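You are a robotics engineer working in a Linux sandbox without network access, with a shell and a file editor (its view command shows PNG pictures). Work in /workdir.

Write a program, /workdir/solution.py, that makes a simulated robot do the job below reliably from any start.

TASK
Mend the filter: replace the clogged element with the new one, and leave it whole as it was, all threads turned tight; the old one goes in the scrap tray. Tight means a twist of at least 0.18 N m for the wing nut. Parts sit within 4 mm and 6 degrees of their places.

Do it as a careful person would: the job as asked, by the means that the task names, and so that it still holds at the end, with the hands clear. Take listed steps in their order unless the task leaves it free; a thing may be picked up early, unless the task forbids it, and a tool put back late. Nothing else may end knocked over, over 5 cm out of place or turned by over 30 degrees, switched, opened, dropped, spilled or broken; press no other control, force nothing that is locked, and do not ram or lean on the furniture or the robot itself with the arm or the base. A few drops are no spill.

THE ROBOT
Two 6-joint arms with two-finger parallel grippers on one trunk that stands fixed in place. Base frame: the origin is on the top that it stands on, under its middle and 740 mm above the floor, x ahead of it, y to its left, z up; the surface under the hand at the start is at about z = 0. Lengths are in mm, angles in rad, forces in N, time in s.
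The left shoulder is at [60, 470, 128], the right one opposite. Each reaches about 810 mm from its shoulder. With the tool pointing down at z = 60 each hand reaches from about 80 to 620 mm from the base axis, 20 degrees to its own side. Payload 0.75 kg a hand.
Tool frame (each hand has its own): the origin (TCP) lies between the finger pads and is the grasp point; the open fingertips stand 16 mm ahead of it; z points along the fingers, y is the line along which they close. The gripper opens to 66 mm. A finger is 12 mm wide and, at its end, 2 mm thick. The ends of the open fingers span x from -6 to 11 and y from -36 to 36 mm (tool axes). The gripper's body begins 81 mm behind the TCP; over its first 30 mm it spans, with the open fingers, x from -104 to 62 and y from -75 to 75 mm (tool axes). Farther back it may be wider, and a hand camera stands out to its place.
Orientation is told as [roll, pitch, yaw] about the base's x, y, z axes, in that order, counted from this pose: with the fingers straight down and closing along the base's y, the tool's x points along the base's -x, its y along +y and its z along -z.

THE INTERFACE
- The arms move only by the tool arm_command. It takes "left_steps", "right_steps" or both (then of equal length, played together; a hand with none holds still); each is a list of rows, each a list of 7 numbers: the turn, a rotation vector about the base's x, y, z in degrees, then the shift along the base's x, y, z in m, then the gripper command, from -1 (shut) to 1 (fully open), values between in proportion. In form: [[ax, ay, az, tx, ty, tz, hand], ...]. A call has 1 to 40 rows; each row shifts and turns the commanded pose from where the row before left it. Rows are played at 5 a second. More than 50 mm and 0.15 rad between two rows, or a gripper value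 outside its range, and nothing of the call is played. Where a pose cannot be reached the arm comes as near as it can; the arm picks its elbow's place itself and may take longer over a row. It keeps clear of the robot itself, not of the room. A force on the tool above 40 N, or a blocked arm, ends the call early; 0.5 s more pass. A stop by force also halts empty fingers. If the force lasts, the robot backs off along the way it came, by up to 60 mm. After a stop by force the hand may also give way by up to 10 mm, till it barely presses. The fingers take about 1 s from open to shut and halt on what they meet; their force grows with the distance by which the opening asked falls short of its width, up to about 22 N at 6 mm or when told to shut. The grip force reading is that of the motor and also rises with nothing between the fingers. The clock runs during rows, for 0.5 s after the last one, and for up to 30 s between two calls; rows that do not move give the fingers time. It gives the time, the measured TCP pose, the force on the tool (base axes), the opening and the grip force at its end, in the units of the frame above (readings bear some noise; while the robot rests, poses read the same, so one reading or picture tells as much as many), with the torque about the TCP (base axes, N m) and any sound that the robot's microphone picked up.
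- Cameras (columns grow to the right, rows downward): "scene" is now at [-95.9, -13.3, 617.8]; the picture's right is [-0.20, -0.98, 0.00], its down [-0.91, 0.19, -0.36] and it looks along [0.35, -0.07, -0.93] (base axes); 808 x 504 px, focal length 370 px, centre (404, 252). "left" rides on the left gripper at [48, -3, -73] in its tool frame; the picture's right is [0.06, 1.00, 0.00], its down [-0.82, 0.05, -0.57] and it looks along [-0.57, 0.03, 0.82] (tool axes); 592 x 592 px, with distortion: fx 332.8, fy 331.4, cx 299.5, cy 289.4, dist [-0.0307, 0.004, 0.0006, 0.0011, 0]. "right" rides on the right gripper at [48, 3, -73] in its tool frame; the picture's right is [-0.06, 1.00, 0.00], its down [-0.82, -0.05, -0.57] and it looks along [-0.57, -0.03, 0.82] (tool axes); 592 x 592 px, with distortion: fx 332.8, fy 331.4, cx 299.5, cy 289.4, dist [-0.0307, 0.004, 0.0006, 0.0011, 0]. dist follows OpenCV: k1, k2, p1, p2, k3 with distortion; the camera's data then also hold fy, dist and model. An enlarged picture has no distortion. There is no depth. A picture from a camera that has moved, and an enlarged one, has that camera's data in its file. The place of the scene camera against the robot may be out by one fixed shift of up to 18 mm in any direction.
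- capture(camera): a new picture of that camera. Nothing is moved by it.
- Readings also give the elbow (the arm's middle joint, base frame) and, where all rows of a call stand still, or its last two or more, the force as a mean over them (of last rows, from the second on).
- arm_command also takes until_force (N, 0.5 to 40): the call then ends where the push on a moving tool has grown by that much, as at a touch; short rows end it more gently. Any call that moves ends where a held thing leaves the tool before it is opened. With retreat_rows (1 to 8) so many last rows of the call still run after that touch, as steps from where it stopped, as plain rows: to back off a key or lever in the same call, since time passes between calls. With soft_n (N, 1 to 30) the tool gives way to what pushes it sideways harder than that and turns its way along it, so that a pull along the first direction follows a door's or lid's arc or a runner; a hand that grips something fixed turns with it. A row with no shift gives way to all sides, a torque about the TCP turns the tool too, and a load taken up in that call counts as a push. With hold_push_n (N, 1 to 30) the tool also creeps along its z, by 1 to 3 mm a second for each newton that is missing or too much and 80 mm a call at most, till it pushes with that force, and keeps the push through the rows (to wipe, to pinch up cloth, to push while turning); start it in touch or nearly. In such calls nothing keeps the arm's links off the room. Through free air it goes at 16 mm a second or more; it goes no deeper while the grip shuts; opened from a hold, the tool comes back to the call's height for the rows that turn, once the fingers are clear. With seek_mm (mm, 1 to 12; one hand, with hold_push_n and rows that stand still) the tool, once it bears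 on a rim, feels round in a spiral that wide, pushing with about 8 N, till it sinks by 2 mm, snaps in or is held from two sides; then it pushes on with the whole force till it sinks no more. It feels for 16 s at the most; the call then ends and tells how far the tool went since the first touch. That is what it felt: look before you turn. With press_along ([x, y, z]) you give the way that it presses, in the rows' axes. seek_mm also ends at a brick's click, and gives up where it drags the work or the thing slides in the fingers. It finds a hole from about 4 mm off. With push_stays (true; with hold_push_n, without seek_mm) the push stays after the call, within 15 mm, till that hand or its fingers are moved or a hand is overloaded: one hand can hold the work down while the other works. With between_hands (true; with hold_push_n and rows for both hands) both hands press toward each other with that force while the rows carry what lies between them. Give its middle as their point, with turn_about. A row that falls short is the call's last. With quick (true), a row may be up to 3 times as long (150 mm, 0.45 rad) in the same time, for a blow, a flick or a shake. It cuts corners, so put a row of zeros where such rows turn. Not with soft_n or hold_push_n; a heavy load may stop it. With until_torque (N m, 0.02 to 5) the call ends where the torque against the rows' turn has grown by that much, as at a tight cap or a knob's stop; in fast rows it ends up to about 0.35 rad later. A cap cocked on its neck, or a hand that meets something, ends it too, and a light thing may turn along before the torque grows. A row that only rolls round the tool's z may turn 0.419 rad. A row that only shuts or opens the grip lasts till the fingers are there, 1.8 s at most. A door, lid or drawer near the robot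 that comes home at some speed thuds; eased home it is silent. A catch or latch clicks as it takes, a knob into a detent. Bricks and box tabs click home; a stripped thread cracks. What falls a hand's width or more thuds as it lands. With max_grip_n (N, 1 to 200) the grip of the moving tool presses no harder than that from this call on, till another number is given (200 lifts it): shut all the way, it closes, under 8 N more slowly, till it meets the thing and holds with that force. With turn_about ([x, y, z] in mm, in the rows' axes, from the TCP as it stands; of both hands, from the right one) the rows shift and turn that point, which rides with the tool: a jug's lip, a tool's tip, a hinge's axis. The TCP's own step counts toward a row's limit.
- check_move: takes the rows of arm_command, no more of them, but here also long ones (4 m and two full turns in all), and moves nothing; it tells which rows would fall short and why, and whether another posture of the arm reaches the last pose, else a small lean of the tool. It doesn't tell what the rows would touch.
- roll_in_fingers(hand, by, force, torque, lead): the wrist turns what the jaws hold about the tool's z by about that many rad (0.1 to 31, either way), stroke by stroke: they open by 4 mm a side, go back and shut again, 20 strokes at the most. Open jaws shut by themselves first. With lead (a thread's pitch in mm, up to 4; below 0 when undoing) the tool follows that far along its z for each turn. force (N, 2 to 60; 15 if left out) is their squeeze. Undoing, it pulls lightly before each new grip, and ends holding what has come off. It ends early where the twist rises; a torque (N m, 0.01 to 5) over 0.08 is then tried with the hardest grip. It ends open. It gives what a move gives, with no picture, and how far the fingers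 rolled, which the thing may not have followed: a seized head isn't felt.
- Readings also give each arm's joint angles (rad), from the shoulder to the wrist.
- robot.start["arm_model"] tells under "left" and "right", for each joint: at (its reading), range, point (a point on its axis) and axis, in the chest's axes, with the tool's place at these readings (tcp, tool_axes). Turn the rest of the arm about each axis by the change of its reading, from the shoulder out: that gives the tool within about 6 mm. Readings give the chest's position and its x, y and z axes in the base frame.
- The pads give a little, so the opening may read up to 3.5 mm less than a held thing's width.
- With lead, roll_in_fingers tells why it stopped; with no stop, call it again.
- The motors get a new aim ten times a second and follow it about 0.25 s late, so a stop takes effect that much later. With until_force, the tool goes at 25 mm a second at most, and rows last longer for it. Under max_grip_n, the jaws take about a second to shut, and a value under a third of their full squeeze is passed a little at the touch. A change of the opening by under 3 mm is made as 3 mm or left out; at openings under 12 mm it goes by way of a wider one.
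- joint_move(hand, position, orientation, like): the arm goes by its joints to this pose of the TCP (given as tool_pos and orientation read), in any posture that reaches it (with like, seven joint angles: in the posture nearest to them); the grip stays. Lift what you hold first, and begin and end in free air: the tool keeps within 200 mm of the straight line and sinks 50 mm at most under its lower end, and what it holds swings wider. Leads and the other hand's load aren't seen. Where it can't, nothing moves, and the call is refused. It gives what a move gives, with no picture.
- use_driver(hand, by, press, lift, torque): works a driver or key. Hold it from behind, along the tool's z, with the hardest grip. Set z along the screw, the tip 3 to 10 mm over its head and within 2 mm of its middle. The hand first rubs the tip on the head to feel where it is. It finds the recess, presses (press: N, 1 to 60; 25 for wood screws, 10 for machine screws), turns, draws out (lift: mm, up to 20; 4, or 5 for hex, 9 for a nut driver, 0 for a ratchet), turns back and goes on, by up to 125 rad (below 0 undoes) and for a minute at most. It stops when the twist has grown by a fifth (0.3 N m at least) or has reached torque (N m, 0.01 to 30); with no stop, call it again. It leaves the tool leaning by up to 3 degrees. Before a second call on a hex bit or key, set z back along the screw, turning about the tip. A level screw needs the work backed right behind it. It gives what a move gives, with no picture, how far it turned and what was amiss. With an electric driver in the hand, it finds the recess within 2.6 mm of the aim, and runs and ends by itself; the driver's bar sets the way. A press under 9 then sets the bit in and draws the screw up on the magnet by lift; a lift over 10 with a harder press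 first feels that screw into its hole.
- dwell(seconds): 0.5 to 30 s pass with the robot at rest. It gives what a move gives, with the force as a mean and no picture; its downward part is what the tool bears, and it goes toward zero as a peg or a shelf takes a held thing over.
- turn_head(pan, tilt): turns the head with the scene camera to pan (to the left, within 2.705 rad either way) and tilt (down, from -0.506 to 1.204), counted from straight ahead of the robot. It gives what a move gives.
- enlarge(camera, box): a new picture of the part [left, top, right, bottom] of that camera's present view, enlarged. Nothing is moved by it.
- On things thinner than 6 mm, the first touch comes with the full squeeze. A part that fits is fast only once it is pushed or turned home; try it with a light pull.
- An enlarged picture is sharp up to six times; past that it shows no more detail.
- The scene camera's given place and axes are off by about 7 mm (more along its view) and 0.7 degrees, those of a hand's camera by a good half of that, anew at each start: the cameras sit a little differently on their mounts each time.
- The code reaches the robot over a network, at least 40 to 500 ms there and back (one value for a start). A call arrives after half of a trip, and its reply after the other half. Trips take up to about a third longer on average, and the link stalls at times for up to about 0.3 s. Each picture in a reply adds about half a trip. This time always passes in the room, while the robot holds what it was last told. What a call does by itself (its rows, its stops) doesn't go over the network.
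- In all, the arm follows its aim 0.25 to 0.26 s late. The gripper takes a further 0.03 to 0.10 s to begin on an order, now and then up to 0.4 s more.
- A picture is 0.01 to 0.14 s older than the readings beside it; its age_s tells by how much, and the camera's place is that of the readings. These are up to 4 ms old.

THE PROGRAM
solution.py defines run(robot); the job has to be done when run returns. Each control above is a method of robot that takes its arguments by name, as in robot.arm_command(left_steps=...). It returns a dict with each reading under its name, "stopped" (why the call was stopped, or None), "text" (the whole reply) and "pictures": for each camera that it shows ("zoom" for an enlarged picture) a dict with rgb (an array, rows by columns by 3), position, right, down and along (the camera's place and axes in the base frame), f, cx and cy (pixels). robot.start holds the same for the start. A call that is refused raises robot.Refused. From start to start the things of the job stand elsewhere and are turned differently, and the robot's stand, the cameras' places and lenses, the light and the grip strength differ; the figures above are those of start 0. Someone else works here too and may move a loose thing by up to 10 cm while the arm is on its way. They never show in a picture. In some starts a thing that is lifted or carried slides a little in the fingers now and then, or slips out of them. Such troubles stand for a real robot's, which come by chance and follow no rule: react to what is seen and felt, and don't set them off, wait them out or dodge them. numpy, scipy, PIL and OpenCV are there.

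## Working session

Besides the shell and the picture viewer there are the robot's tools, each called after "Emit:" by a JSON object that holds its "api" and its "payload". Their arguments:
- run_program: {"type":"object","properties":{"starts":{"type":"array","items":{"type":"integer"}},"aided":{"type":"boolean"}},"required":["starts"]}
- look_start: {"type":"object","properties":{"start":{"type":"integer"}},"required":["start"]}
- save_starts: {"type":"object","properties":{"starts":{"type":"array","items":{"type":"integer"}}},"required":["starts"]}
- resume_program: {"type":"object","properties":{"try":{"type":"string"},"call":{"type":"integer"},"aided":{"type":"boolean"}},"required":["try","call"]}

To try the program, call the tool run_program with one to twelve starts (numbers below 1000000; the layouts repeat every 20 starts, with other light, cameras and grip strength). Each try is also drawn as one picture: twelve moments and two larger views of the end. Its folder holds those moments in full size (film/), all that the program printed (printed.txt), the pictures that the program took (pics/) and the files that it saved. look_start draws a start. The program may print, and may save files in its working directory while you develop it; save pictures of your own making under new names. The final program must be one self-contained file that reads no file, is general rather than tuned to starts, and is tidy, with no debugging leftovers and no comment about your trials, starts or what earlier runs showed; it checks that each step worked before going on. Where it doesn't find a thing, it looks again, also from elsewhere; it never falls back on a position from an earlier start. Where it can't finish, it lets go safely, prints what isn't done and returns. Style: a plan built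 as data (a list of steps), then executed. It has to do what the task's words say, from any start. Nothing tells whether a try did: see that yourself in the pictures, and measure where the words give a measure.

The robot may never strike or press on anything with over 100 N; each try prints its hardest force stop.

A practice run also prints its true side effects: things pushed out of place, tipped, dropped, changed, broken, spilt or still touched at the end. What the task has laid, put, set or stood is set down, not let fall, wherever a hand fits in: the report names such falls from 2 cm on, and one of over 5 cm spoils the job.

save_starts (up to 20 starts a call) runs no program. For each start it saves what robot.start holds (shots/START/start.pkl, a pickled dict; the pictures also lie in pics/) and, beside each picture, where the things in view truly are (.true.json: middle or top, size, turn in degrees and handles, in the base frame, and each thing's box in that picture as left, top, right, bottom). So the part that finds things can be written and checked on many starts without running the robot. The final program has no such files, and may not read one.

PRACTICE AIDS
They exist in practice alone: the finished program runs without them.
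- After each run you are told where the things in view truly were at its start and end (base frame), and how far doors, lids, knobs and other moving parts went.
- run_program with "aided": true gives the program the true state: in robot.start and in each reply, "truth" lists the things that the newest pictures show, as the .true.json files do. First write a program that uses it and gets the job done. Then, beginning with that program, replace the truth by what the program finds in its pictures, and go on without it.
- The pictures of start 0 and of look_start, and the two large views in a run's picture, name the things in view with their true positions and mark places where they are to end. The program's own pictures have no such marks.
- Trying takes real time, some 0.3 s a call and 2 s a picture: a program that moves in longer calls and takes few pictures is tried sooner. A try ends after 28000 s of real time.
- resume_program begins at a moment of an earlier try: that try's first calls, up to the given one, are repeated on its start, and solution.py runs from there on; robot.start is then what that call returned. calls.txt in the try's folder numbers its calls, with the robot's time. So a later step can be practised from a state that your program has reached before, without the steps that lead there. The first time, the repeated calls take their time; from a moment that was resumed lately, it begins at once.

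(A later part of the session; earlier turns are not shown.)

```bash
cd /workdir && sed -n 420,800p solution.py
```

```text
def best_of(finds, enough=np.inf):
    """Of (pose, share) pairs, the first with share enough, else the best."""
    best = (None, 0.0)
    for found in finds:
        if found[1] >= best[1]:
            best = found
        if best[1] > enough:
            break
    return best


def locate(view, bodies, own, starts, doubt, slack, pivot):
    """Looks for body number own within doubt mm of each start pose. Returns the best pose and its share."""
    bodies, found = list(bodies), []
    solids = bodies[own][0]
    for start in starts:
        bodies[own] = (solids, start)
        radius = doubt * view.f / max(view.camera.inv(start(pivot))[2], 40)
        shift, score = sweep(view, bodies, own, min(radius, 200))
        centre = view.project(start(pivot))
        turned = start.turned(swing(view.rays(centre), view.rays(centre + shift)), view.camera.p)
        found.append((score, Pose(start.R, turned(pivot) - start.R @ pivot)))
    fits = []
    for _, pose in sorted(found, key=lambda entry: -entry[0])[:3]:
        bodies[own] = (solids, pose)
        fits.append(fit(view, bodies, own, slack, pivot))
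    return best_of(fits)


def coils_shown(view, pose):
    """How clearly the side of a spring at a pose is striped by its coils, from 0 to 1."""
    x, y, _ = pose.inv(view.camera.p)
    angles, heights = np.meshgrid(np.arctan2(y, x) + np.linspace(-0.4, 0.4, 9), np.linspace(2, 14, 48))
    side = np.dstack([12 * np.cos(angles), 12 * np.sin(angles), heights])
    light = np.log(view.sample(view.project(pose(side))).sum(axis=2).mean(axis=1) + 30)
    return ramp(np.median(np.abs(light - gaussian_filter1d(light, 5))), 0.1, 0.22)


def covered(view, bodies, margin):
    """Where the picture shows one of the bodies, or is within a margin of pixels of it."""
    return cv2.dilate((paint(view, bodies)[0] >= 0).astype(np.uint8), np.ones((2 * margin + 1,) * 2)) > 0


def patches(view, colour, left_out):
    """The middle and the area of each patch of a colour."""
    mask = ((shade(view.rgb, colour) > 0.5) & ~left_out).astype(np.uint8)
    mask = cv2.morphologyEx(mask, cv2.MORPH_CLOSE, np.ones((3, 3)))
    outlines = cv2.findContours(mask, cv2.RETR_EXTERNAL, cv2.CHAIN_APPROX_SIMPLE)[0]
    moments = [cv2.moments(cv2.convexHull(outline)) for outline in outlines]
    return [(np.array([m["m10"], m["m01"]]) / m["m00"], m["m00"]) for m in moments if m["m00"] > 20]


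def picture_area(view, points):
    return cv2.contourArea(cv2.convexHull(view.project(points).astype(np.float32)))


def open_share(view, bodies, own):
    """How much of body number own the picture shows."""
    labels, drawn = paint(view, bodies)
    solids, pose = bodies[own]
    shown = np.isin(labels, [label for label, entry in enumerate(drawn) if entry[0] == own])
    return shown.sum() / picture_area(view, pose(all_points(solids)))


def likely_places(view, shape, colour, known):
    """Places on the table where a patch of the colour that is no known body has about the size of the shape."""
    points, found = all_points(shape), []
    green = cv2.erode((shade(view.rgb, "green") > 0.5).astype(np.uint8), np.ones((7, 7)))
    if not green.any():
        return []
    table, middle = cv2.convexHull(cv2.findNonZero(green)), (points.min(axis=0) + points.max(axis=0)) / 2
    for pixel, area in patches(view, colour, covered(view, known, 3)):
        place = view.at_height(pixel, middle[2]) - middle
        if view.rays(pixel)[2] < -0.2 and cv2.pointPolygonTest(table, view.project(place).tolist(), False) > 0:
            ratio = area / picture_area(view, points + place)
            if 0.15 < ratio < 2.2:
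                found.append((abs(np.log(ratio / 0.85)), place))
    return [place for _, place in sorted(found, key=lambda entry: entry[0])]


def box_around(view, points, margin, least):
    """A box of the picture's own proportions that holds the points and a margin in pixels."""
    pixels = np.clip(view.project(points), 0, view.size)
    low, high = pixels.min(axis=0) - margin, pixels.max(axis=0) + margin
    size = view.size * np.clip(((high - low) / view.size).max(), least, 0.98)
    corner = np.clip((low + high - size) / 2, 0, view.size - size)
    return [int(x) for x in np.r_[corner, corner + size]]


# ---------------------------------------------------------------- arms

JOINTS = [0, 1, 3, 4, 5, 6]
DEAD_BAND = np.array([5.3, 13.0, 8.0, 1.0, 1.0, 6.0]) / 1000
SAG = np.array([0.0, -17.0, -10.0, 0.0, -1.0, 0.0]) / 1000
SAG_DOUBT = 0.013
FULL_OPENING = 66.0
ROLL_LIMIT = 2.95
LEAST_BEND = 0.42


class Trouble(Exception):
    """Something did not work, and may be tried again."""


class Link:
    """The robot, with the newest of all its readings."""

    def __init__(self, robot):
        self.robot, self.state = robot, dict(robot.start)

    def call(self, control, **arguments):
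        try:
            reply = getattr(self.robot, control)(**arguments)
        except self.robot.Refused as refusal:
            raise Trouble(f"{control} was refused: {refusal}") from refusal
        self.state.update(reply)
        return reply

    def picture(self, camera, box=None):
        if box is None:
            return self.call("capture", camera=camera)["pictures"][camera]
        return self.call("enlarge", camera=camera, box=box)["pictures"]["zoom"]


class Arm:
    """One arm. Its joints sag and trail their command by a dead band, which every move makes up for."""

    def __init__(self, link, side):
        self.link, self.side = link, side
        model, chest = link.state["arm_model"][side], np.array(link.state["chest position"])
        self.zero = np.array(model["at"])[JOINTS]
        self.limits = np.array(model["range"])[JOINTS]
        self.limits[2, 0] = 0.15
        self.pivots = np.array(model["point"])[JOINTS] + chest
        self.axes = np.array([unit(axis) for axis in np.array(model["axis"])[JOINTS]])
        self.tool_zero = Pose(rot(rotvec(np.array(model["tool_axes"]).T)), np.array(model["tcp"]) + chest)
        self.shoulder = self.pivots[1]
        self.inwards = -np.sign(self.shoulder[1])
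        self.roll_sign = np.sign(self.axes[5] @ -self.tool_zero.z)
        self.sag = SAG
        self.command, self.command_known = self.joints + self.sag, False
        self.grip = 1.0

    def reading(self, name):
        return np.array(self.link.state[f"{self.side}_{name}"], float)

    @property
    def read_pose(self):
        turn = Rotation.from_euler("xyz", self.reading("orientation")).as_matrix()
        return Pose(turn @ FINGERS_DOWN, self.reading("tool_pos"))

    @property
    def opening(self):
        return float(self.reading("opening"))

    @property
    def twist(self):
        """The torque against a clockwise turn, with the wrist's own friction in it."""
        return float(self.reading("moment")[2])

    @property
    def pull(self):
        """The force with which the tool is held down, with the joints' friction in it."""
        return -float(self.reading("contact_force")[2])

    @property
    def joints(self):
        return self.inverse(self.read_pose, self.reading("joint angles")[JOINTS])[0]

    def bearing(self, place):
        return np.arctan2(place[1] - self.shoulder[1], place[0] - self.shoulder[0])

    def reach_to(self, place):
        return apart(place, self.shoulder)

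    def forward(self, joints):
        """The tool's pose and its Jacobian."""
        chain, axes, pivots = Pose(), [], []
        for axis, pivot, turn in zip(self.axes, self.pivots, rot(self.axes * (joints - self.zero)[:, None])):
            axes.append(chain.R @ axis)
            pivots.append(chain(pivot))
            chain = chain @ Pose(turn, pivot - turn @ pivot)
        tool = chain @ self.tool_zero
        return tool, np.vstack([np.cross(axes, tool.p - np.array(pivots)).T, np.array(axes).T])

    def inverse(self, pose, joints):
        """Joint angles near the given ones for a pose, and whether they reach it; the place goes before the turn."""
        joints, scale = np.array(joints, float), np.repeat([1.0, 60.0], 3)
        low, high = self.limits.T
        for _ in range(25):
            tool, jacobian = self.forward(joints)
            miss = np.r_[pose.p - tool.p, rotvec(pose.R @ tool.R.T)] * scale
            if np.abs(miss).max() < 0.01:
                return joints, True
            jacobian, damping = jacobian * scale[:, None], (4 + 30 * np.linalg.norm(miss)) * np.eye(6)
            for _ in range(2):
                step = np.linalg.solve(jacobian.T @ jacobian + damping, jacobian.T @ miss)
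                jacobian = jacobian * ~((joints <= low) & (step < 0) | (joints >= high) & (step > 0))
            joints = np.clip(joints + step / max(1, np.abs(step).max() / 0.4), low, high)
        return joints, False

    def joints_for(self, pose, joints):
        """Joint angles near the given ones that bring the TCP to a pose's place, turned as nearly as can be."""
        joints = self.inverse(pose, joints)[0]
        if np.linalg.norm(self.forward(joints)[0].p - pose.p) > 8:
            raise Trouble("the arm does not reach so far")
        return joints

    def posture(self, pose):
        """Joint angles with the elbow up for a pose, and whether they reach it with elbow and wrist bent."""
        seed = np.array([self.bearing(pose.p) * np.sign(self.axes[0][2]), 0.2, 1.2, 0.0, 1.7, 0.0])
        tool = self.forward(seed)[0]
        twist = Pose(tool.R.T @ swing(pose.z, tool.z) @ pose.R).yaw
        seed[5] = np.clip(-twist * self.roll_sign, -ROLL_LIMIT, ROLL_LIMIT)
        joints, reached = self.inverse(pose, seed)
        room = np.minimum(joints - self.limits[:, 0], self.limits[:, 1] - joints).min()
        return joints, reached and room > 0.06 and min(joints[2], joints[4]) > LEAST_BEND

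    def send(self, commands, still=1, **options):
        """Plays one row for each joint command, and tells whether the call was stopped."""
        commands = [self.command] + list(commands)
        commands += commands[-1:] * still
        aims = [self.forward(command)[0] for command in commands]
        rows = [[float(x) for x in (*np.degrees(rotvec(b.R @ a.R.T)), *((b.p - a.p) / 1000), self.grip)]
                for a, b in zip(aims, aims[1:])]
        for first in range(0, len(rows), 40):
            reply = self.link.call("arm_command", **{self.side + "_steps": rows[first:first + 40]}, **options)
            self.command = commands[:first + 41][-1]
            if reply["stopped"] or "out of reach" in reply["text"] or "hold_push_n" in options:
                self.command, self.command_known = self.joints + self.sag / 2, False
                if "on the row's line" in (reply["stopped"] or ""):
                    here = self.forward(self.command)[0].p
                    self.command = commands[np.argmin([np.linalg.norm(aim.p - here) for aim in aims])]
                return True
        return False

    def follow(self, path, free=True, **options):
        """Takes the joints along a path; in free air it learns how far they sag."""
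        last, command, commands = self.joints, self.command, []
        way, run = np.zeros(6), np.zeros(6)
        for joints in path:
            step = np.where(np.abs(joints - last) > 0.0008, joints - last, 0.0)
            run = np.where(step * way < 0, 0.0, run) + np.abs(step)
            way = np.where(step != 0, np.sign(step), way)
            command = np.where(step != 0, joints + self.sag + DEAD_BAND * way, command)
            last = last + step
            commands.append(command)
        stopped = self.send(self.in_short_rows(commands), **options)
        if free and not stopped:
            shortfall = np.clip(last - self.joints, -0.01, 0.01)
            self.sag = np.clip(self.sag + 0.5 * shortfall * (run > 0.002), SAG - 0.025, SAG + 0.025)
        return stopped

    def in_short_rows(self, commands):
        rows, last = [], self.command
        for command in commands:
            a, b = self.forward(last)[0], self.forward(command)[0]
            count = int(max(np.linalg.norm(b.p - a.p) / 45, np.linalg.norm(rotvec(b.R @ a.R.T)) / 0.14)) + 1
            rows += [last + (command - last) * (k + 1) / count for k in range(count)]
            last = command
        return rows

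    def through(self, postures, step=30.0, **options):
        """Moves the TCP along straight lines from posture to posture."""
        path, start = [], self.joints
        for end in postures:
            a, b = self.forward(start)[0], self.forward(end)[0]
            turn = max(np.linalg.norm(rotvec(b.R @ a.R.T)), abs(end[5] - start[5]) / 2)
            count = int(np.ceil(max(np.linalg.norm(b.p - a.p) / step, turn / 0.12, 1)))
            for share in np.arange(1, count + 1) / count:
                blend = start + share * (end - start)
                path.append(self.joints_for(Pose(self.forward(blend)[0].R, a.p + share * (b.p - a.p)), blend))
            start = end
        return self.follow(path, **options)

    def jump(self, joints):
        """Goes by the joints to a posture in free air, after which the command is known exactly."""
        aim = self.forward(joints + self.sag)[0]
        angles = Rotation.from_matrix(aim.R @ FINGERS_DOWN).as_euler("xyz")
        reply = self.link.call("joint_move", hand=self.side, position=aim.p.tolist(), orientation=angles.tolist(),
                               like=np.insert(joints, 2, 0.0).tolist())
        self.command_known = not reply["stopped"]
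        self.command = (joints if self.command_known else self.joints) + self.sag

    def make_command_known(self):
        """Sets the command anew if a stop has cut it short, or an unlikely sag shows that it has crept off."""
        if np.abs(self.sag - SAG).max() > SAG_DOUBT:
            self.sag, self.command_known = SAG, False
        if not self.command_known:
            self.jump(self.joints)

    def relax(self):
        """Leaves each joint where it is, with its command in the middle of its dead band."""
        self.send([self.joints + self.sag], still=0)

    def roll(self, by, rate=0.4, **options):
        """Turns the last joint alone; by > 0 is counter-clockwise seen from above."""
        by, start, goal = by * self.roll_sign, self.command, self.command.copy()
        goal[5] = np.clip(self.joints[5] + by + DEAD_BAND[5] * np.sign(by), -ROLL_LIMIT - 0.05, ROLL_LIMIT + 0.05)
        count = int(abs(goal[5] - start[5]) / rate) + 1
        return self.send([start + (goal - start) * (k + 1) / count for k in range(count)], **options)

    def turn_on(self, by):
        """Takes the last joint's command a little farther, whatever holds the joint back."""
        return self.send([self.command + np.eye(6)[5] * by * self.roll_sign], still=3)

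    def set_opening(self, opening, **options):
        self.grip = 2 * min(opening, FULL_OPENING) / FULL_OPENING - 1
        self.send([], still=2, **options)


@lru_cache
def hand_points(opening):
    """Points on the gripper, what is mounted on it and the wrist, in the tool's frame."""
    fingers = [block(np.linspace(*xs, 3), (-opening / 2 - y, opening / 2 + y), [z]) for xs, y, z in (
        ((-6, 11), 3, 16), ((-16, 13), 13, -5), ((-26, 15), 23, -25), ((-35, 25), 33, -55))]
    rail = block((-35, 0, 30), np.linspace(-75, 75, 10), (-81, -111))
    bracket = [block([x], (-23, 0, 23), [z]) for x, z in ((-52, -90), (-70, -81), (-88, -93), (-106, -105), (-100, -135))]
    camera = block((44, 62), (-12, 12), (-66, -90))
    return np.vstack(fingers + bracket + [rail, camera, lathe((40, -150), (55, -200), (55, -240), sides=10)])


FINGERTIPS = hand_points(FULL_OPENING)[:6]
TIP_ROOM = 3.0
HEIGHT_DOUBT = 5.0
MOST_PIXELS_A_MM = 5.0


def tool_pose(place, yaw, lean=0.0):
    """Fingers down with the camera looking towards yaw; a lean swings the fingertips that way too."""
    return Pose(rot(UP * yaw) @ rot([0, -np.radians(lean), 0]) @ FINGERS_DOWN, place)


class Hand(Arm):
    """An arm with its camera, and what the pictures have told about the errors of its readings."""

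    def __init__(self, link, side):
        super().__init__(link, side)
        self.wide = View(link.state["pictures"][side])
        self.lens, self.lens_share = self.read_pose.inv @ self.wide.camera, 0.0
        self.gains = self.wide.gains
        self.skew, self.offset, self.trim = np.eye(3), np.zeros(3), 0.0
        self.held, self.gripped, self.in_hand, self.lean, self.grip_width = None, None, None, 0, 0.0
        self.knows_filter = self.resting = False

    # -------- where it is

    def skew_at(self, place):
        heading = rot(UP * self.bearing(place))
        return heading @ self.skew @ heading.T

    @property
    def pose(self):
        read = self.read_pose
        return Pose(self.skew_at(read.p) @ read.R, read.p + self.offset)

    def as_read(self, pose):
        return Pose(self.skew_at(pose.p - self.offset).T @ pose.R, pose.p - self.offset)

    def correct(self, move):
        """Takes note that the tool truly is at move @ pose."""
        true, read = move @ self.pose, self.read_pose
        heading = rot(UP * self.bearing(read.p))
        self.skew, self.offset, self.trim = heading.T @ true.R @ read.R.T @ heading, true.p - read.p, 0.0

    def trim_height(self, by):
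        """Takes note that the tool is higher than thought, as far as that can be. Returns what is left over."""
        taken = np.clip(self.trim + by, -HEIGHT_DOUBT, HEIGHT_DOUBT) - self.trim
        self.offset, self.trim = self.offset + UP * taken, self.trim + taken
        return by - taken

    # -------- what it holds

    @property
    def load(self):
        """The pose of the held part."""
        return self.pose @ self.in_hand

    def outline(self, pose, loaded=True, opening=FULL_OPENING):
        """Points on the hand, on the forearm and on what is held, with the tool at a pose."""
```

```bash
cd /workdir && sed -n 800,1180p solution.py
```

```text
        """Points on the hand, on the forearm and on what is held, with the tool at a pose."""
        wrist = pose([0, 0, -200])
        forearm = wrist - UP * 45 + np.outer((50, 100), unit((self.shoulder - wrist) * LEVEL))
        load = [pose(self.in_hand(self.held.envelope))] if self.held and loaded else []
        return np.vstack([pose(hand_points(opening)), forearm] + load)

    def hold(self, part, gripped_at, lean):
        """Takes note of a part, which fingers shut across its axis set square, and of the lean to put it down with."""
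        grip = gripped_at.inv @ part.pose
        if abs(grip.z[1]) < 0.5:
            grip = Pose(swing(grip.z, grip.z * [1, 0, 1]) @ grip.R, grip.p * [1, part.capsized, 1])
        self.gripped = self.in_hand = grip
        self.held, self.lean, self.grip_width = part, lean, self.opening
        part.place, part.retakes, part.misses = "hand", 0, []

    def see_load(self, view):
        """Sees how far the held part has slid between the pads, and whether it has clearly tipped."""
        view, middle = view.taken_from(self.lens), self.held.middle
        bodies = [(self.held.shape, self.in_hand), (finger_shape(self.opening), Pose())]
        slid, share = locate(view, bodies, 0, [self.in_hand], 8, [3, 1, 3, 0.5, 0.5, 3], middle)
        if share < 0.85:
            starts = [self.gripped.turned(rot([0, tip, 0]), np.zeros(3)) for tip in (0, -0.2, 0.2)]
            tipped, tipped_share = locate(view, bodies, 0, starts, 8, [3, 1, 3, 1, 3, 3], middle)
            change = np.linalg.norm(tipped(self.held.envelope) - slid(self.held.envelope), axis=1).max()
            if tipped_share > share + 0.12 and change > 6:
                slid, share = tipped, tipped_share
        if share > GOOD_SHARE:
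            self.in_hand = slid.shifted([self.held.nearer, 0, 0])

    def holding_at(self, place):
        """The pose of the tool that has the held part upright with its foot at a place."""
        load = self.load
        return self.pose.turned(swing(load.z, UP), load.p).shifted(place - load.p)

    def laying(self, place, yaw):
        """The pose of the tool that has the held part on a place, or as near as the fingertips allow."""
        pose = tool_pose(np.zeros(3), yaw, self.lean)
        pose = pose.shifted(place - self.held.underside(pose @ self.in_hand))
        return pose.shifted(UP * max(0.0, place[2] + TIP_ROOM - pose(FINGERTIPS)[:, 2].min()))

    # -------- short moves

    def go(self, goal, **options):
        """Moves straight to a pose nearby."""
        return self.through([self.joints_for(self.as_read(goal), self.joints)], **options)

    def settle(self, goal, across=0.8, along=2.0, tries=4, **options):
        """Moves to a pose nearby until it is there within so many mm across and along the vertical."""
        sag = self.sag
        for attempt in range(tries):
            miss = self.pose.p - goal.p
            turn = np.linalg.norm(rotvec(self.pose.R @ goal.R.T))
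            if np.hypot(*miss[:2]) < across and abs(miss[2]) < along and turn < 0.025:
                break
            if self.go(goal, **options) or attempt > 0 and np.linalg.norm(self.pose.p - goal.p) > 10:
                self.sag = sag
                raise Trouble("the hand met something on its way")

    def touch_down(self, goal):
        """Goes down to a pose, but not beyond a touch; tells whether it touched something."""
        for _ in range(6):
            before = self.pose.p[2]
            if not self.go(goal, step=2.5, free=False, until_force=6):
                return self.pose.p[2] > goal.p[2] + 4
            if before - self.pose.p[2] < 0.8:
                return True
        return True

    def ease_to(self, goal, stride=6.0):
        """Goes up or down to a pose in short strides while the soft arm follows; tells whether it did to the end."""
        rise = goal.p[2] - self.pose.p[2]
        for left in np.linspace(rise, 0, int(abs(rise) / stride) + 2)[1:]:
            aim, before = goal.shifted(-UP * left), self.pose.p[2]
            stopped = self.go(aim, step=stride / 2, free=False)
            lag, gain = (aim.p[2] - self.pose.p[2]) * np.sign(rise), (self.pose.p[2] - before) * np.sign(rise)
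            if stopped or lag > max(stride - 1, 2 * gain):
                return False
        return True

    # -------- its camera

    def view(self, box=None):
        view = View(self.link.picture(self.side, box), self.gains)
        view.camera, self.gains = self.pose @ self.lens, view.gains
        return view

    def look(self, points, margin, most_pixels_a_mm=MOST_PIXELS_A_MM):
        """An enlarged picture of some points and so many mm around them."""
        wide = self.wide.taken_from(self.pose @ self.lens)
        scale = wide.f / max(wide.camera.inv(points)[:, 2].mean(), 60)
        return self.view(box_around(wide, points, margin * scale + 12, max(0.42, scale / most_pixels_a_mm)))

    @property
    def bodies(self):
        """What rides in front of the camera: the held part, then the fingers."""
        load = [(self.held.shape, self.load)] if self.held else []
        return load + [(finger_shape(self.opening), self.pose)]

    def find_lens(self):
        """Finds where the camera sits from how it sees the open fingers, until it has had a clear view of them."""
        if self.lens_share > 0.8:
            return
        view = self.look(self.pose(block((-20, 12), (-42, 42), (16, -5))), 6, np.inf)
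        fingers, share = locate(view, self.bodies, 0, [self.pose], 12, [5, 5, 5, 0.4, 0.4, 0.4], np.array([0, 0, 16.0]))
        if share > max(self.lens_share, 0.4):
            self.lens, self.lens_share = fingers.inv @ view.camera, share


# ---------------------------------------------------------------- the parts

YAWS = np.radians(np.arange(0, 360, 15))
SMALL_LEANS = (0, 7, 14)
ALL_LEANS = (0, -7, 7, -14, 14, -21, 21, -28, 28)
WIDE_LEANS = (0, -14, 14, -28, 28, -42, 42)
NUDGE, NUDGE_RUN_UP = 60.0, 15.0
TIP_FROM, TIP_TO = -44, 54
SHUT = 2.0
CAPSIZED = 127
SEAT_TOLERANCE = 3.5
WORKING_RADIUS = 640
BULGES = np.vstack([np.zeros(3), lathe((40, 0), (80, 0), (130, 0), sides=8), UP * 70, UP * 140])

Grip = namedtuple("Grip", "hand pose last_lean opening")


@dataclass(eq=False)
class Part:
    """A loose part of the filter.

    level counts the parts under it. top_grip (where it is width wide), side_grip (for when it has fallen over)
    and hollow (where its bore begins) are heights above its foot. loose_shape is how it looks on the table,
    and nearer is how much nearer to the camera it is in the fingers than its outline tells.
    misses are places where a close look did not find it; retakes is how often to try for it after a fall into the tray.
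    """
    name: str
    shape: list
    colour: str
    level: int
    seat: float
    radius: float
    height: float
    top_grip: float
    width: float
    side_grip: float
    hollow: float = 0.0
    nearer: float = 0.0
    rest_tilts: tuple = (0, 90)
    two_ended: bool = False
    winged: bool = False
    coiled: bool = False
    is_scrap: bool = False
    loose_shape: list = None
    place: str = None
    pose: Pose = None
    misses: list = field(default_factory=list)
    retakes: int = 0

    def __post_init__(self):
        self.loose_shape = self.loose_shape or self.shape

    @property
    def middle(self):
        return UP * self.height / 2

    @property
    def seated(self):
        return self.place == "filter" and abs(self.pose.p[2] - self.seat) < SEAT_TOLERANCE

    @property
    def fallen(self):
        return self.pose.tilt > 45

    @property
    def capsized(self):
        return self.pose.tilt > CAPSIZED

    @property
    def small(self):
        return self.height < 30

    @property
    def yaws(self):
        return YAWS[:12] if self.winged else YAWS[:1]

    @property
    def envelope(self):
        return lathe((self.radius, 0), (self.radius, self.height), sides=12)

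    def grip_point(self, pose):
        return pose(UP * (self.top_grip if pose.tilt < 45 else self.side_grip if pose.tilt < CAPSIZED else 4))

    def forget(self):
        self.place = self.pose = None

    def showing(self, foot):
        """Its shape without what is down in the filter's bowl, with its foot at a height."""
        sunk = BOWL_RIM - foot if self.radius < BOWL_RADIUS else 0.0
        return [replace(solid, points=np.maximum(solid.points, [-np.inf, -np.inf, sunk])) for solid in self.shape]

    def underside(self, pose):
        """The place under its middle, as low as its lowest point."""
        return np.r_[pose(self.middle)[:2], pose(all_points(self.shape))[:, 2].min()]

    def resting(self, place, yaw, tilt):
        """Its pose on a place, with its top tipped towards yaw."""
        pose = Pose(rot(UP * yaw) @ rot([0, np.radians(tilt), 0]))
        return pose.shifted(place - self.underside(pose))

    def rests(self, place):
        """Its poses on a place, in one group for each way of resting."""
        return [[self.resting(place, yaw, tilt) for yaw in (YAWS if tilt % 180 else self.yaws)] for tilt in self.rest_tilts]

    def come_to_rest(self, pose, floor):
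        """The pose at rest on a floor that is nearest to a pose."""
        if self.two_ended and pose.tilt > CAPSIZED:
            pose = pose @ Pose(FINGERS_DOWN, UP * self.height)
        tilt = min(self.rest_tilts, key=lambda tilt: abs(tilt - pose.tilt))
        rest = self.resting(UP * floor, np.arctan2(pose.z[1], pose.z[0]) if tilt % 180 else pose.yaw, tilt)
        return rest.shifted((self.grip_point(pose) - self.grip_point(rest)) * LEVEL)

    def opening_for(self, pose):
        return min(FULL_OPENING, 2 * self.radius + 16) if pose.tilt > 45 else FULL_OPENING

    def fills(self, opening):
        """Whether fingers that have shut to an opening hold it and nothing else."""
        return -4 < opening - self.width < 2.5 if not self.fallen or self.level == 0 else opening > SHUT

    def tool_poses(self, pose, lean, any_yaw=False):
        """The poses of the tool that grip it at a pose, or at that pose with any yaw; capsized, by its rim if it has one."""
        point = self.grip_point(pose)
        if pose.tilt < 45:
            yaws = pose.yaw + np.radians([-90, 90]) if self.winged and not any_yaw else YAWS
            return [tool_pose(point + UP * 0.12 * abs(lean), yaw, lean) for yaw in yaws]
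        if pose.tilt > CAPSIZED:
            tools = [tool_pose(point, pose.yaw + yaw, lean) for yaw in YAWS if self.hollow]
            return [tool.shifted(tool.R[:, 1] * side * (self.radius - 2.5)) for tool in tools for side in (-1, 1)
                    if abs(tool.R[:, 1] @ pose.z) < 0.05 and tool.z @ pose.z > 0.75]
        if lean == TIP_FROM:
            turns = (0, 180) if self.two_ended else (0,)
        else:
            turns = range(0, 360, 90 if self.small else 180)
        tools = [tool_pose(point, pose.yaw + np.radians(turn), lean) for turn in turns]
        sunk = max(0.0, self.underside(pose)[2] + TIP_ROOM - tools[0](FINGERTIPS)[:, 2].min())
        return [tool.shifted(tool.z * sunk / tool.z[2]) for tool in tools]

    def pushing_poses(self, yaw):
        """The poses of the tool from which the tips of shut fingers run up to push it towards yaw."""
        way, points, foot = rot(UP * yaw)[:, 0], self.pose(all_points(self.shape)), self.underside(self.pose)
        tip = foot + UP * 9 - way * (((foot - points) @ way).max() + NUDGE_RUN_UP)
        tools = [tool_pose(np.zeros(3), yaw + turn, lean) for turn in YAWS[::6] for lean in WIDE_LEANS]
        tools, body = [tool.shifted(tip - tool(FINGERTIPS).mean(axis=0)) for tool in tools], Solid(points)
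        return [tool for tool in tools if body.distance(tool(hand_points(0))).min() > NUDGE_RUN_UP - 9]


def job_parts():
    """From the bottom of the filter up."""
    element = dict(level=0, seat=40, radius=27.5, height=66, top_grip=62, width=55.2, side_grip=33, two_ended=True)
    return {part.name: part for part in (
        Part("clogged element", element_shape("black", "brown", "black"), "grime", is_scrap=True,
             loose_shape=element_shape("grime", "grime", "black"), **element),
        Part("new element", element_shape("yellow", "cream", "bore"), "yellow", **element),
        Part("spring", spring_shape(), "steel", level=1, seat=106, radius=14, height=16,
             top_grip=18.5, width=27.6, side_grip=8, two_ended=True, coiled=True, loose_shape=spring_shape(1)),
        Part("cover", cover_shape(), "blue", level=2, seat=76, radius=39, height=68,
             top_grip=70, width=33.2, side_grip=64, hollow=50, rest_tilts=(0, 90, 140, 180)),
        Part("wing nut", nut_shape(), "brass", level=3, seat=144, radius=22, height=24,
             top_grip=18.5, width=17.2, side_grip=16, nearer=0.95, rest_tilts=(0, 90, 119, 180), winged=True))}


# ---------------------------------------------------------------- the bench

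class Bench:
    """What stands where, as last seen, and the ways to get at it."""

    def __init__(self, link, hands):
        self.link, self.hands, self.parts = link, hands, job_parts()
        self.filter = self.tray = self.leaflet = self.overview = None
        self.head, self.scene_shift, self.gains = None, np.zeros(3), (1.0, 1.0, 1.0)
        self.bad_spots, self.failed_grips = [], []

    # -------- what is where

    def parts_on(self, *places, without=None):
        return [part for part in self.parts.values() if part.place in places and part is not without]

    def seat_of(self, part):
        return self.filter.shifted(UP * part.seat)

    def goal_of(self, part):
        return self.tray.shifted(UP * TRAY_FLOOR) if part.is_scrap else self.seat_of(part)

    def is_on_stud(self, place):
        return apart(place, self.filter.p) < 20

    def note(self, part, pose):
        """Takes note that a part rests at about a pose."""
        middle = pose(part.middle)
        if self.is_on_stud(middle):
            part.place, part.pose = "filter", standing(self.filter.p + UP * pose.p[2], pose.yaw)
        elif np.all(np.abs(self.tray.inv(middle)[:2]) < (66, 71)):
            part.place, part.pose = "tray", part.come_to_rest(pose, TRAY_FLOOR)
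        else:
            on_plate = np.all(np.abs(self.filter.inv(middle)[:2]) < (54, 74))
            part.place, part.pose = "table", part.come_to_rest(pose, PLATE_TOP * on_plate)

    def is_open(self, point, doubt):
        """Whether a loose thing can be at about a point, as that is neither in the filter nor behind the leaflet."""
        if self.filter is not None and min(apart(point, self.filter.p) - 45, room_among(BASE, self.filter.inv(point))) < -doubt:
            return False
        return self.leaflet is None or BEHIND_LEAFLET.distance(self.leaflet.inv(point)) > -doubt

    def credit(self, part, view, pose, share):
        """The share of a part's fit on the table, with what else speaks for and against it."""
        if part.coiled and abs(pose.z[2]) < 0.7:
            share = 0.5 * share + 0.6 * coils_shown(view, pose)
        askew = min(abs(pose.tilt - tilt) for tilt in part.rest_tilts + (180,))
        share *= ramp(abs(part.underside(pose)[2] - 3), 38, 16) * (0.8 + 0.2 * ramp(askew, 10, 4))
        return share * self.is_open(pose(part.middle), 3) * (apart(pose.p, 0) < WORKING_RADIUS)

    def filter_shape(self, without=None):
        """The base with what sits on it; only the base and a seated cover are sure enough to measure by."""
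        solids, top = list(BASE), BOWL_RIM
        for part in self.parts_on("filter", without=without):
            weight = 0.25 * (part.name == "cover" and part.seated)
            solids += placed(part.showing(part.pose.p[2]), self.filter.inv @ part.pose, weight)
            top = part.pose.p[2] + part.height
        return solids + stud_shape(top)

    def with_filter(self, part, pose):
        """Three bodies: the filter, a part on its stud, and the stud's end."""
        return [(self.filter_shape(without=part), self.filter), (part.showing(pose.p[2]), pose),
                (stud_shape(pose.p[2] + part.height), self.filter)]

    def among_others(self, view, shape, pose):
        """A body with those that may hide it, from far to near, and its number."""
        bodies = [(part.loose_shape, part.pose) for part in self.parts_on("table") if part.loose_shape is not shape]
        bodies.append((shape, pose))
        if self.filter is not None:
            bodies.append((self.filter_shape(), self.filter))
        bodies.sort(key=lambda body: -apart(body[1].p, view.camera.p))
        return bodies, [solids is shape for solids, _ in bodies].index(True)

    def look_alikes(self, colour):
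        """The known bodies that a search for a colour could take for a part."""
        bodies = [(part.shape, part.pose) for part in self.parts_on("table", "tray")]
        if self.filter is not None:
            bodies += [(self.filter_shape()[colour != "grime":], self.filter), (MAST_FOOT, standing(self.hands[0].offset))]
        return bodies + ([(LEAFLET, self.leaflet)] if colour == "steel" and self.leaflet is not None else [])

    # -------- searching; a camera is a function that gives a view, or with a box an enlarged one

    def turn_head(self, pan, tilt):
        if self.head != (pan, tilt):
            self.link.call("turn_head", pan=pan, tilt=tilt)
            self.head = (pan, tilt)

    def scene_view(self, box=None):
        view = View(self.link.picture("scene", box), self.gains)
        view.camera, self.gains = view.camera.shifted(self.scene_shift), view.gains
        return view

    def search_table(self, camera, shape, colour, rests, marked=None, beyond=-np.inf, credit=None):
        """Yields (pose, share) for each place where a shape may be, in one of its groups of rest poses."""
        points, wide = all_points(shape), camera()
        middle, slack = points.mean(axis=0) * UP, [20, 20, 15 if self.filter is None else 4, 0.7, 0.7, 10]
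        places = likely_places(wide, marked or shape, colour, self.look_alikes(colour))
        for place in [place for place in places if place[0] > beyond and self.is_open(place + middle, 12)][:5]:
            view = camera(box_around(wide, points + place, 24, 0.2))
            bodies, own = self.among_others(view, shape, standing(place))
            finds = [locate(view, bodies, own, [rest.shifted(place) for rest in group], 35, slack, middle) for group in rests]
            pose, share = best_of((pose, credit(view, pose, share) if credit else share) for pose, share in finds)
            bodies[own] = (shape, pose)
            yield pose, share * ramp(open_share(view, bodies, own), 0.15, 0.5)

    def search_stud(self, camera, part):
        """Looks whether a part sits on the stud. Returns its pose there and its share."""
        view = camera(box_around(camera(), self.filter(all_points(BASE + stud_shape(0))), 24, 0.2))
        bodies = self.with_filter(part, self.seat_of(part))
        base = locate(view, bodies, 0, [self.filter], 20, [8, 8, 4, 0.7, 0.7, 2], UP * 70)[0]
        starts = [standing(self.seat_of(part).p + UP * rise, yaw) for yaw in part.yaws for rise in (0, 8)[:1 + part.winged]]
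        return locate(view.taken_from(self.filter @ base.inv @ view.camera), bodies, 1, starts, 3,
```

```bash
cd /workdir && sed -n 1180,1520p solution.py
```

```text
        return locate(view.taken_from(self.filter @ base.inv @ view.camera), bodies, 1, starts, 3,
                      [0.7, 0.7, 3, 1, 1, 15], part.middle)

    def search_part(self, camera, part):
        if len(self.parts_on("filter")) == part.level:
            yield self.search_stud(camera, part)
        for pose, share in self.search_table(camera, part.loose_shape, part.colour, part.rests(np.zeros(3)),
                                             credit=partial(self.credit, part)):
            yield pose, share * 0.8 ** sum(apart(pose(part.middle), miss) < 30 for miss in part.misses)

    # -------- planning

    def tall_obstacles(self, hand):
        clouds = [MAST + hand.offset, ARM_FOOT + hand.shoulder * LEVEL + hand.offset]
        return [Solid(cloud) for cloud in clouds + ([] if self.leaflet is None else [self.leaflet(LEAFLET_FRAME)])]

    def obstacles(self, hand, part, at_stud=False):
        """Envelopes of all that a hand has to keep clear of while it deals with a part."""
        clouds = [self.filter(cloud) for cloud in FILTER_ENVELOPES] + [self.tray(wall) for wall in TRAY_WALLS]
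        clouds += [other.pose(other.envelope) for other in self.parts_on("table", "tray", "filter", without=part)
                   if not (at_stud and other.place == "filter")]
        return [Solid(cloud) for cloud in clouds] + self.tall_obstacles(hand)

    def crossing(self, hand, goal):
        """Postures that take a hand to a pose, over the filter and what is on the table and around what is taller."""
        shares, obstacles, ways = np.linspace(0, 1, 13)[:, None], self.tall_obstacles(hand), []
        blends = hand.joints + shares * (hand.posture(hand.as_read(goal))[0] - hand.joints)
        turns = [hand.forward(blend)[0].R for blend in blends]
        for bulge in BULGES:
            places = hand.pose.p + shares * (goal.p - hand.pose.p) + np.sin(np.pi * shares) * bulge
            points = np.array([hand.outline(Pose(turn, place)) for turn, place in zip(turns, places)])
            lack = (np.where(apart(points, self.filter.p) < 90, STUD_TOP + 20, 90) - points[..., 2]).max(axis=1)
            rises = maximum_filter1d(lack + places[:, 2], 3).clip(places[:, 2])[:, None] * UP - places * UP
            room = room_among(obstacles, points + rises[:, None]).min(axis=1)
            ways.append((np.linalg.norm(bulge) + np.sum(np.maximum(0, 25 - room) ** 2), places + rises))
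            if ways[0][0] == 0:
                break
        for _, places in sorted(ways, key=lambda way: way[0]):
            with suppress(Trouble):
                return [hand.joints_for(Pose(turn, place - hand.offset), blend)
                        for turn, place, blend in zip(turns, places, blends)] + [blends[-1]]
        raise Trouble("the arm does not reach so far")

    def handiest(self, hand, part, poses, opening=FULL_OPENING):
        """Of poses of the tool at one place, the one with most room for hand and arm: (cost, pose), or None."""
        if not poses or hand.reach_to(poses[0].p) > 580 + 4 * (180 - poses[0].tilt):
            return None
        failed = [grip.pose for grip in self.failed_grips if grip.hand is hand and apart(grip.pose.p, poses[0].p) < 30]
        if len(failed) > 2:
            return None
        at_stud = self.is_on_stud(poses[0].p)
        lift = UP * (STUD_TOP + 14 - part.seat if at_stud else 80)
        obstacles, best = self.obstacles(hand, part, at_stud), (np.inf, None)
        for pose in poses:
            points = hand.outline(pose, loaded=False, opening=opening)
            if not at_stud:
                points = np.vstack([points, pose(block([2], np.linspace(-opening / 2, opening / 2, 13), [16]))])
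            room = room_among(obstacles, points)
            cost = max(0.0, 30 - room[pose.inv(points)[:, 2] < -20].min()) ** 2 / 15
            cost += 50 * (part.place != "hand" and abs(pose.R[:, 1] @ part.pose.z) > 0.7)
            cost += 25 * sum(abs(wrap(tried.yaw - pose.yaw)) < 0.6 for tried in failed)
            if room.min() < 2 or points[:, 2].min() < 2 or cost >= best[0]:
                continue
            for goal in (pose.shifted(lift), pose):
                joints, reached = hand.posture(hand.as_read(goal))
                cost += abs(joints[5]) + 30 * max(0.0, 0.8 - joints[2]) if reached else np.inf
            if cost < best[0]:
                best = (cost, pose)
        return best if best[1] else None

    def route(self, part, start, end, leans):
        """The handiest grip on a part at one pose that also serves at another, if one is given; or None."""
        best, opening = (np.inf, None), part.opening_for(start)
        for lean in leans:
            for hand in self.hands:
                if 2 * abs(lean) < best[0]:
                    there = self.handiest(hand, part, part.tool_poses(end, lean, True)) if end else (0.0, None)
                    here = there and self.handiest(hand, part, part.tool_poses(start, lean), opening)
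                    if here and 2 * abs(lean) + here[0] + there[0] < best[0]:
                        best = (2 * abs(lean) + here[0] + there[0], Grip(hand, here[1], lean, opening))
        return best[1]

    def any_grip(self, part):
        return self.route(part, part.pose, None, ALL_LEANS + WIDE_LEANS[-2:])

    def way_out(self, part):
        """Where shut fingers begin the push that gets a part out of a tight spot best, and the push; or twice None."""
        points, best = part.pose(all_points(part.shape)), (np.inf, None, None)
        for hand in self.hands:
            obstacles = self.obstacles(hand, part)
            for yaw in YAWS:
                shifts = np.outer(np.linspace(0, NUDGE + NUDGE_RUN_UP, 5), rot(UP * yaw)[:, 0])[:, None]
                rooms = room_among(obstacles, points + shifts).min(axis=1)
                cost = 4 * max(0.0, 70 - room_among(obstacles, part.pose(part.middle) + shifts[-1, 0]))
                if rooms.min() > min(rooms[0], 0) - 2 and cost < best[0]:
                    start = self.handiest(hand, part, [pose for pose in part.pushing_poses(yaw) if room_among(
                        obstacles, hand.outline(pose, opening=0) + shifts).min() > 2], opening=0)
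                    if start and cost + start[0] < best[0]:
                        best = (cost + start[0], Grip(hand, start[1], 0, 0), shifts[-1, 0])
        return best[1:]

    def way_on(self, part, pose):
        """The grip that takes a standing part to its goal, or tips a fallen one up or a capsized one on its side."""
        if pose.tilt < 45:
            return self.route(part, pose, self.goal_of(part), ALL_LEANS if part.is_scrap else SMALL_LEANS)
        lean = TIP_FROM if pose.tilt < CAPSIZED else TIP_TO + 90 - pose.tilt
        grip = self.route(part, pose, None, [lean])
        return grip and grip._replace(last_lean=min(TIP_TO, lean + pose.tilt))

    def free_spots(self, hand):
        """Yields bare places on the table for the part that a hand holds, the handiest first."""
        part, goal = hand.held, self.goal_of(hand.held).p
        spots = block(np.arange(-80, 520, 20), np.arange(-440, 441, 20), [0])
        room = room_among(self.obstacles(hand, part), spots + UP * 5) - part.radius
        pixels = self.overview.project(spots[:, None] + lathe((part.radius + 25, 0), (part.radius, 0), (8, 0), sides=16))
        free = np.all(self.overview.shows(pixels) & (shade(self.overview.sample(pixels), "green") > 0.3), axis=1)
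        free &= (room > 35) & (hand.reach_to(spots) > 220) & (apart(spots, hand.offset) > 120)
        for place in self.bad_spots + [part.pose(part.middle)]:
            free &= apart(spots, place) > 80
        cost = apart(spots, self.filter.p) + 3 * np.maximum(0, 70 - room)
        for user in {hand, hand if hand.reach_to(goal) < 560 else min(self.hands, key=lambda other: other.reach_to(goal))}:
            cost += np.maximum(0, user.reach_to(spots) - 380) ** 2 / 100
        while free.any():
            spot = spots[free][np.argmin(cost[free])]
            free &= apart(spots, spot) > 45
            yield spot

    def landing(self, hand, onward):
        """A free spot for the held part, with a way on from it if so asked, and the tool's pose there; or None."""
        part = hand.held
        for spot in self.free_spots(hand):
            poses = [hand.laying(spot, yaw) for yaw in YAWS]
            while (best := self.handiest(hand, part, poses)) and (best[0] < 20 or not onward):
                rest = part.come_to_rest(best[1] @ hand.in_hand, 0.0)
                if not onward or self.way_on(part, rest):
                    return spot, best[1]
                yaw_matters = part.winged or rest.tilt > 45
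                poses = [pose for pose in poses if yaw_matters and abs(wrap(pose.yaw - best[1].yaw)) > 0.3]
        return None


# ---------------------------------------------------------------- the job

HEAD_POSES = ((0.0, 1.0), (-0.55, 1.1), (0.55, 1.1), (-1.5, 1.05), (1.5, 1.05))
FIXTURE_YAWS = np.radians(np.arange(-90, 90, 15))
THREAD_LENGTH = 8.0
TIGHT = 0.18
FIRM = 2 * TIGHT
MOST_STROKES = 30


class Job:
    def __init__(self, robot):
        self.link = Link(robot)
        self.hands = [Hand(self.link, side) for side in ("right", "left")]
        self.bench = Bench(self.link, self.hands)

    # -------- getting about

    def cross(self, hand, goal):
        """Takes a hand up, over whatever stands between, and down to a pose."""
        hand.resting = False
        stopped = hand.through(self.bench.crossing(hand, goal))
        self.feel_grip(hand)
        if stopped and np.linalg.norm(hand.pose.p - goal.p) > 25:
            raise Trouble("the hand met something on its way")
        hand.make_command_known()

    def rest(self, hand):
        if not hand.resting:
            pose = tool_pose(hand.shoulder * [1, 0.92, 0] + [150, 0, 350] + hand.offset, hand.inwards * np.pi / 4)
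            if self.bench.filter is None:
                hand.jump(hand.posture(pose)[0])
            else:
                self.cross(hand, pose)
            hand.resting = True

    def travel(self, hand, goal):
        for other in self.hands:
            if other is not hand:
                self.rest(other)
        self.cross(hand, goal)

    def let_go(self, hand, opening=FULL_OPENING):
        """Opens the fingers and draws them back, clear of what they held."""
        hand.set_opening(opening)
        hand.held = None
        hand.go(hand.pose.shifted(hand.pose.z * -38), step=10, free=False)
        hand.make_command_known()
        if opening < FULL_OPENING:
            hand.set_opening(FULL_OPENING)

    # -------- looking

    def head_cameras(self):
        """Yields the head's camera from one head pose after another, with the hands out of its sight."""
        self.stand_clear()
        for pan, tilt in HEAD_POSES:
            self.bench.turn_head(pan, tilt)
            yield self.bench.scene_view

    def all_cameras(self):
        """After the head's camera, yields that of each hand from above the filter, looking this way and that."""
        yield from self.head_cameras()
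        centre = self.bench.filter.p
        for hand in sorted(self.hands, key=lambda hand: hand.reach_to(centre)):
            place = hand.shoulder * LEVEL + unit((centre - hand.shoulder) * LEVEL) * min(hand.reach_to(centre) - 60, 420)
            for turn in (0.0, 1.3, 2.6, -1.3, -2.6):
                self.travel(hand, tool_pose(place + UP * 290, hand.bearing(centre) + turn))
                yield hand.view

    def find_fixture(self, shape, colour, yaws, **options):
        """Searches the table for something that is no part of the job's. Returns its pose, or None."""
        rests = [[standing(np.zeros(3), yaw) for yaw in yaws]]
        pose, share = best_of((found for camera in self.head_cameras()
                               for found in self.bench.search_table(camera, shape, colour, rests, **options)), GOOD_SHARE)
        return pose if share > GOOD_SHARE else None

    def find_tray(self):
        found = self.find_fixture(TRAY, "red", FIXTURE_YAWS)
        if found is None:
            raise Trouble("the scrap tray is not to be seen")
        self.bench.tray = standing(found.p * LEVEL, found.yaw)

    def find(self, part):
        """Searches for a part whose place is not known."""
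        if part.place is None:
            pose, share = best_of((found for camera in self.all_cameras()
                                   for found in self.bench.search_part(camera, part)), SURE_SHARE)
            if share < FAIR_SHARE:
                part.misses = []
                raise Trouble(f"the {part.name} is not to be seen")
            self.bench.note(part, pose)

    def pin(self, hand, doubt, part=None):
        """Corrects a hand's pose by how its camera sees the filter's base. Returns the picture."""
        bench = self.bench
        doubt = doubt if hand.knows_filter else 45
        points = np.vstack([bench.filter(all_points(BASE)), bench.filter.p + UP * (STUD_TOP + 10)])
        view = hand.look(np.vstack([points, hand.load(hand.held.envelope)]) if hand.held else points, doubt)
        bodies = bench.with_filter(part, part.pose) if part else [(bench.filter_shape(), bench.filter)]
        starts = [bench.filter] + [bench.filter.shifted(shift) for shift in lathe((24, 0), sides=6) if doubt > 30]
        found, share = locate(view, bodies + hand.bodies, 0, starts, doubt, [15, 15, 15, doubt / 9, doubt / 9, 4], UP * 70)
        if share < FAIR_SHARE:
            hand.knows_filter = False
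            raise Trouble("the filter is not seen from the hand")
        hand.correct(bench.filter @ found.inv)
        for other in self.hands:
            if not other.knows_filter:
                other.offset = hand.offset.copy()
        hand.knows_filter = True
        return view.taken_from(hand.pose @ hand.lens)

    def sight(self, hand, part, doubt):
        """Looks where a part is, which is within doubt mm of where it was."""
        bench, in_filter = self.bench, part.place == "filter"
        if in_filter:
            view = self.pin(hand, doubt, part)
            starts = [standing(part.pose.p, yaw) for yaw in part.yaws]
            found, share = locate(view, bench.with_filter(part, part.pose) + hand.bodies, 1, starts, 3,
                                  [0.7, 0.7, 4, 1, 1, 15], part.middle)
        else:
            view = hand.look(part.pose(part.envelope), doubt + 6)
            bodies, own = bench.among_others(view, part.loose_shape, part.pose)
            finds = (locate(view, bodies + hand.bodies, own, group, doubt, [15, 15, 8, 3, 3, 15], part.middle)
                     for group in [[part.pose]] + (part.rests(part.underside(part.pose)) if doubt > 10 else []))
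            found, share = best_of(((pose, bench.credit(part, view, pose, share)) for pose, share in finds), SURE_SHARE)
        if share < (0.35 if in_filter else FAIR_SHARE):
            part.misses.append(part.pose(part.middle))
            part.forget()
            raise Trouble(f"the {part.name} is not where it was")
        bench.note(part, found)
        if not in_filter:
            rise, ray = (part.grip_point(part.pose) - part.grip_point(found))[2], part.grip_point(found) - view.camera.p
            bench.note(part, found.shifted(ray / ray[2] * hand.trim_height(rise)))

    def feel_grip(self, hand):
        """Makes sure that the fingers still hold their part, and have not shut on air or on the stud."""
        part = hand.held
        if part and hand.opening < max(SHUT, hand.grip_width - 15):
            hand.held, part.retakes = None, 4
            part.forget()
            raise Trouble(f"the {part.name} has slipped out of the fingers")

    def check_grip(self, hand, view=None):
        self.feel_grip(hand)
        hand.see_load(view or hand.look(hand.load(hand.held.envelope), 10))

    def is_bare(self, hand, spot):
        ring = spot + lathe(*[(radius, 0) for radius in np.arange(5, hand.held.radius + 20, 6)], sides=24)
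        view = hand.look(np.vstack([ring, hand.load(hand.held.envelope)]), 8)
        self.check_grip(hand, view)
        pixels = view.project(ring)
        pixels = pixels[view.shows(pixels)]
        pixels = pixels[~covered(view, hand.bodies, 15)[tuple(pixels.astype(int).T[::-1])]]
        return len(pixels) < 10 or np.mean(shade(view.sample(pixels[None]), "green") > 0.2) > 0.9

    # -------- taking

    def approach(self, part, grip):
        """Brings the fingers down around a part, or behind it if they are to be shut."""
        if grip is None:
            self.bench.failed_grips.clear()
            part.forget()
            raise Trouble(f"the {part.name} is out of reach")
        hand, planned, point = grip.hand, part.pose, part.grip_point(part.pose)
        top = planned(all_points(part.shape))[:, 2].max() - grip.pose.p[2]
        above = (STUD_TOP - grip.pose.p[2] if part.place == "filter" else top) + (55 if hand.knows_filter else 70)
        back = grip.pose.z * LEVEL * (-1.5 if grip.pose.R[2, 0] < 0 else 0)
        self.bench.failed_grips.append(grip)
        self.travel(hand, grip.pose.shifted((UP + back) * above))
        hand.find_lens()
        stages = [(top + 26, 30, (2.0, 4.0)), (0, 10, (1.0, 1.5)), (0, 6, (1.0, 1.5))]
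        for rise, doubt, near in stages if grip.opening else stages[:2]:
            self.sight(hand, part, doubt)
            shift, alike = part.grip_point(part.pose) - point, planned.z @ part.pose.z
            turn = wrap(part.pose.yaw - planned.yaw, np.pi) if part.winged or abs(planned.z[2]) < 0.9 else 0.0
            if part.place != "filter" and (np.linalg.norm(shift) > 30 or abs(turn) > 0.5
                                           or (abs(alike) if part.two_ended else alike) < 0.85):
                raise Trouble(f"the {part.name} lies otherwise than thought")
            goal = grip.pose.turned(rot(UP * turn), point).shifted(shift + UP * rise)
            if rise == 0 and hand.opening > grip.opening + 3:
                hand.set_opening(grip.opening)
            if rise == 0 and hand.pose.p[2] > goal.p[2] + 12 and not hand.ease_to(goal, stride=9):
                raise Trouble(f"the fingers do not get down beside the {part.name}")
            hand.settle(goal, *near, step=10)
        self.bench.failed_grips.clear()
        return hand

    def pinch(self, hand, part):
        """Shuts the fingers with the arm relaxed, so that it does not creep meanwhile."""
        hand.relax()
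        hand.set_opening(0)
        if not part.fills(hand.opening):
            raise Trouble(f"the fingers did not shut on the {part.name}")

    def lift(self, hand, part, gripped_at, last_lean):
        rise = STUD_TOP + 12 - part.pose.p[2] if part.place == "filter" else 30
        hand.hold(part, gripped_at, last_lean)
        hand.go(gripped_at.shifted(UP * rise), step=7, free=False)
        self.check_grip(hand)
```

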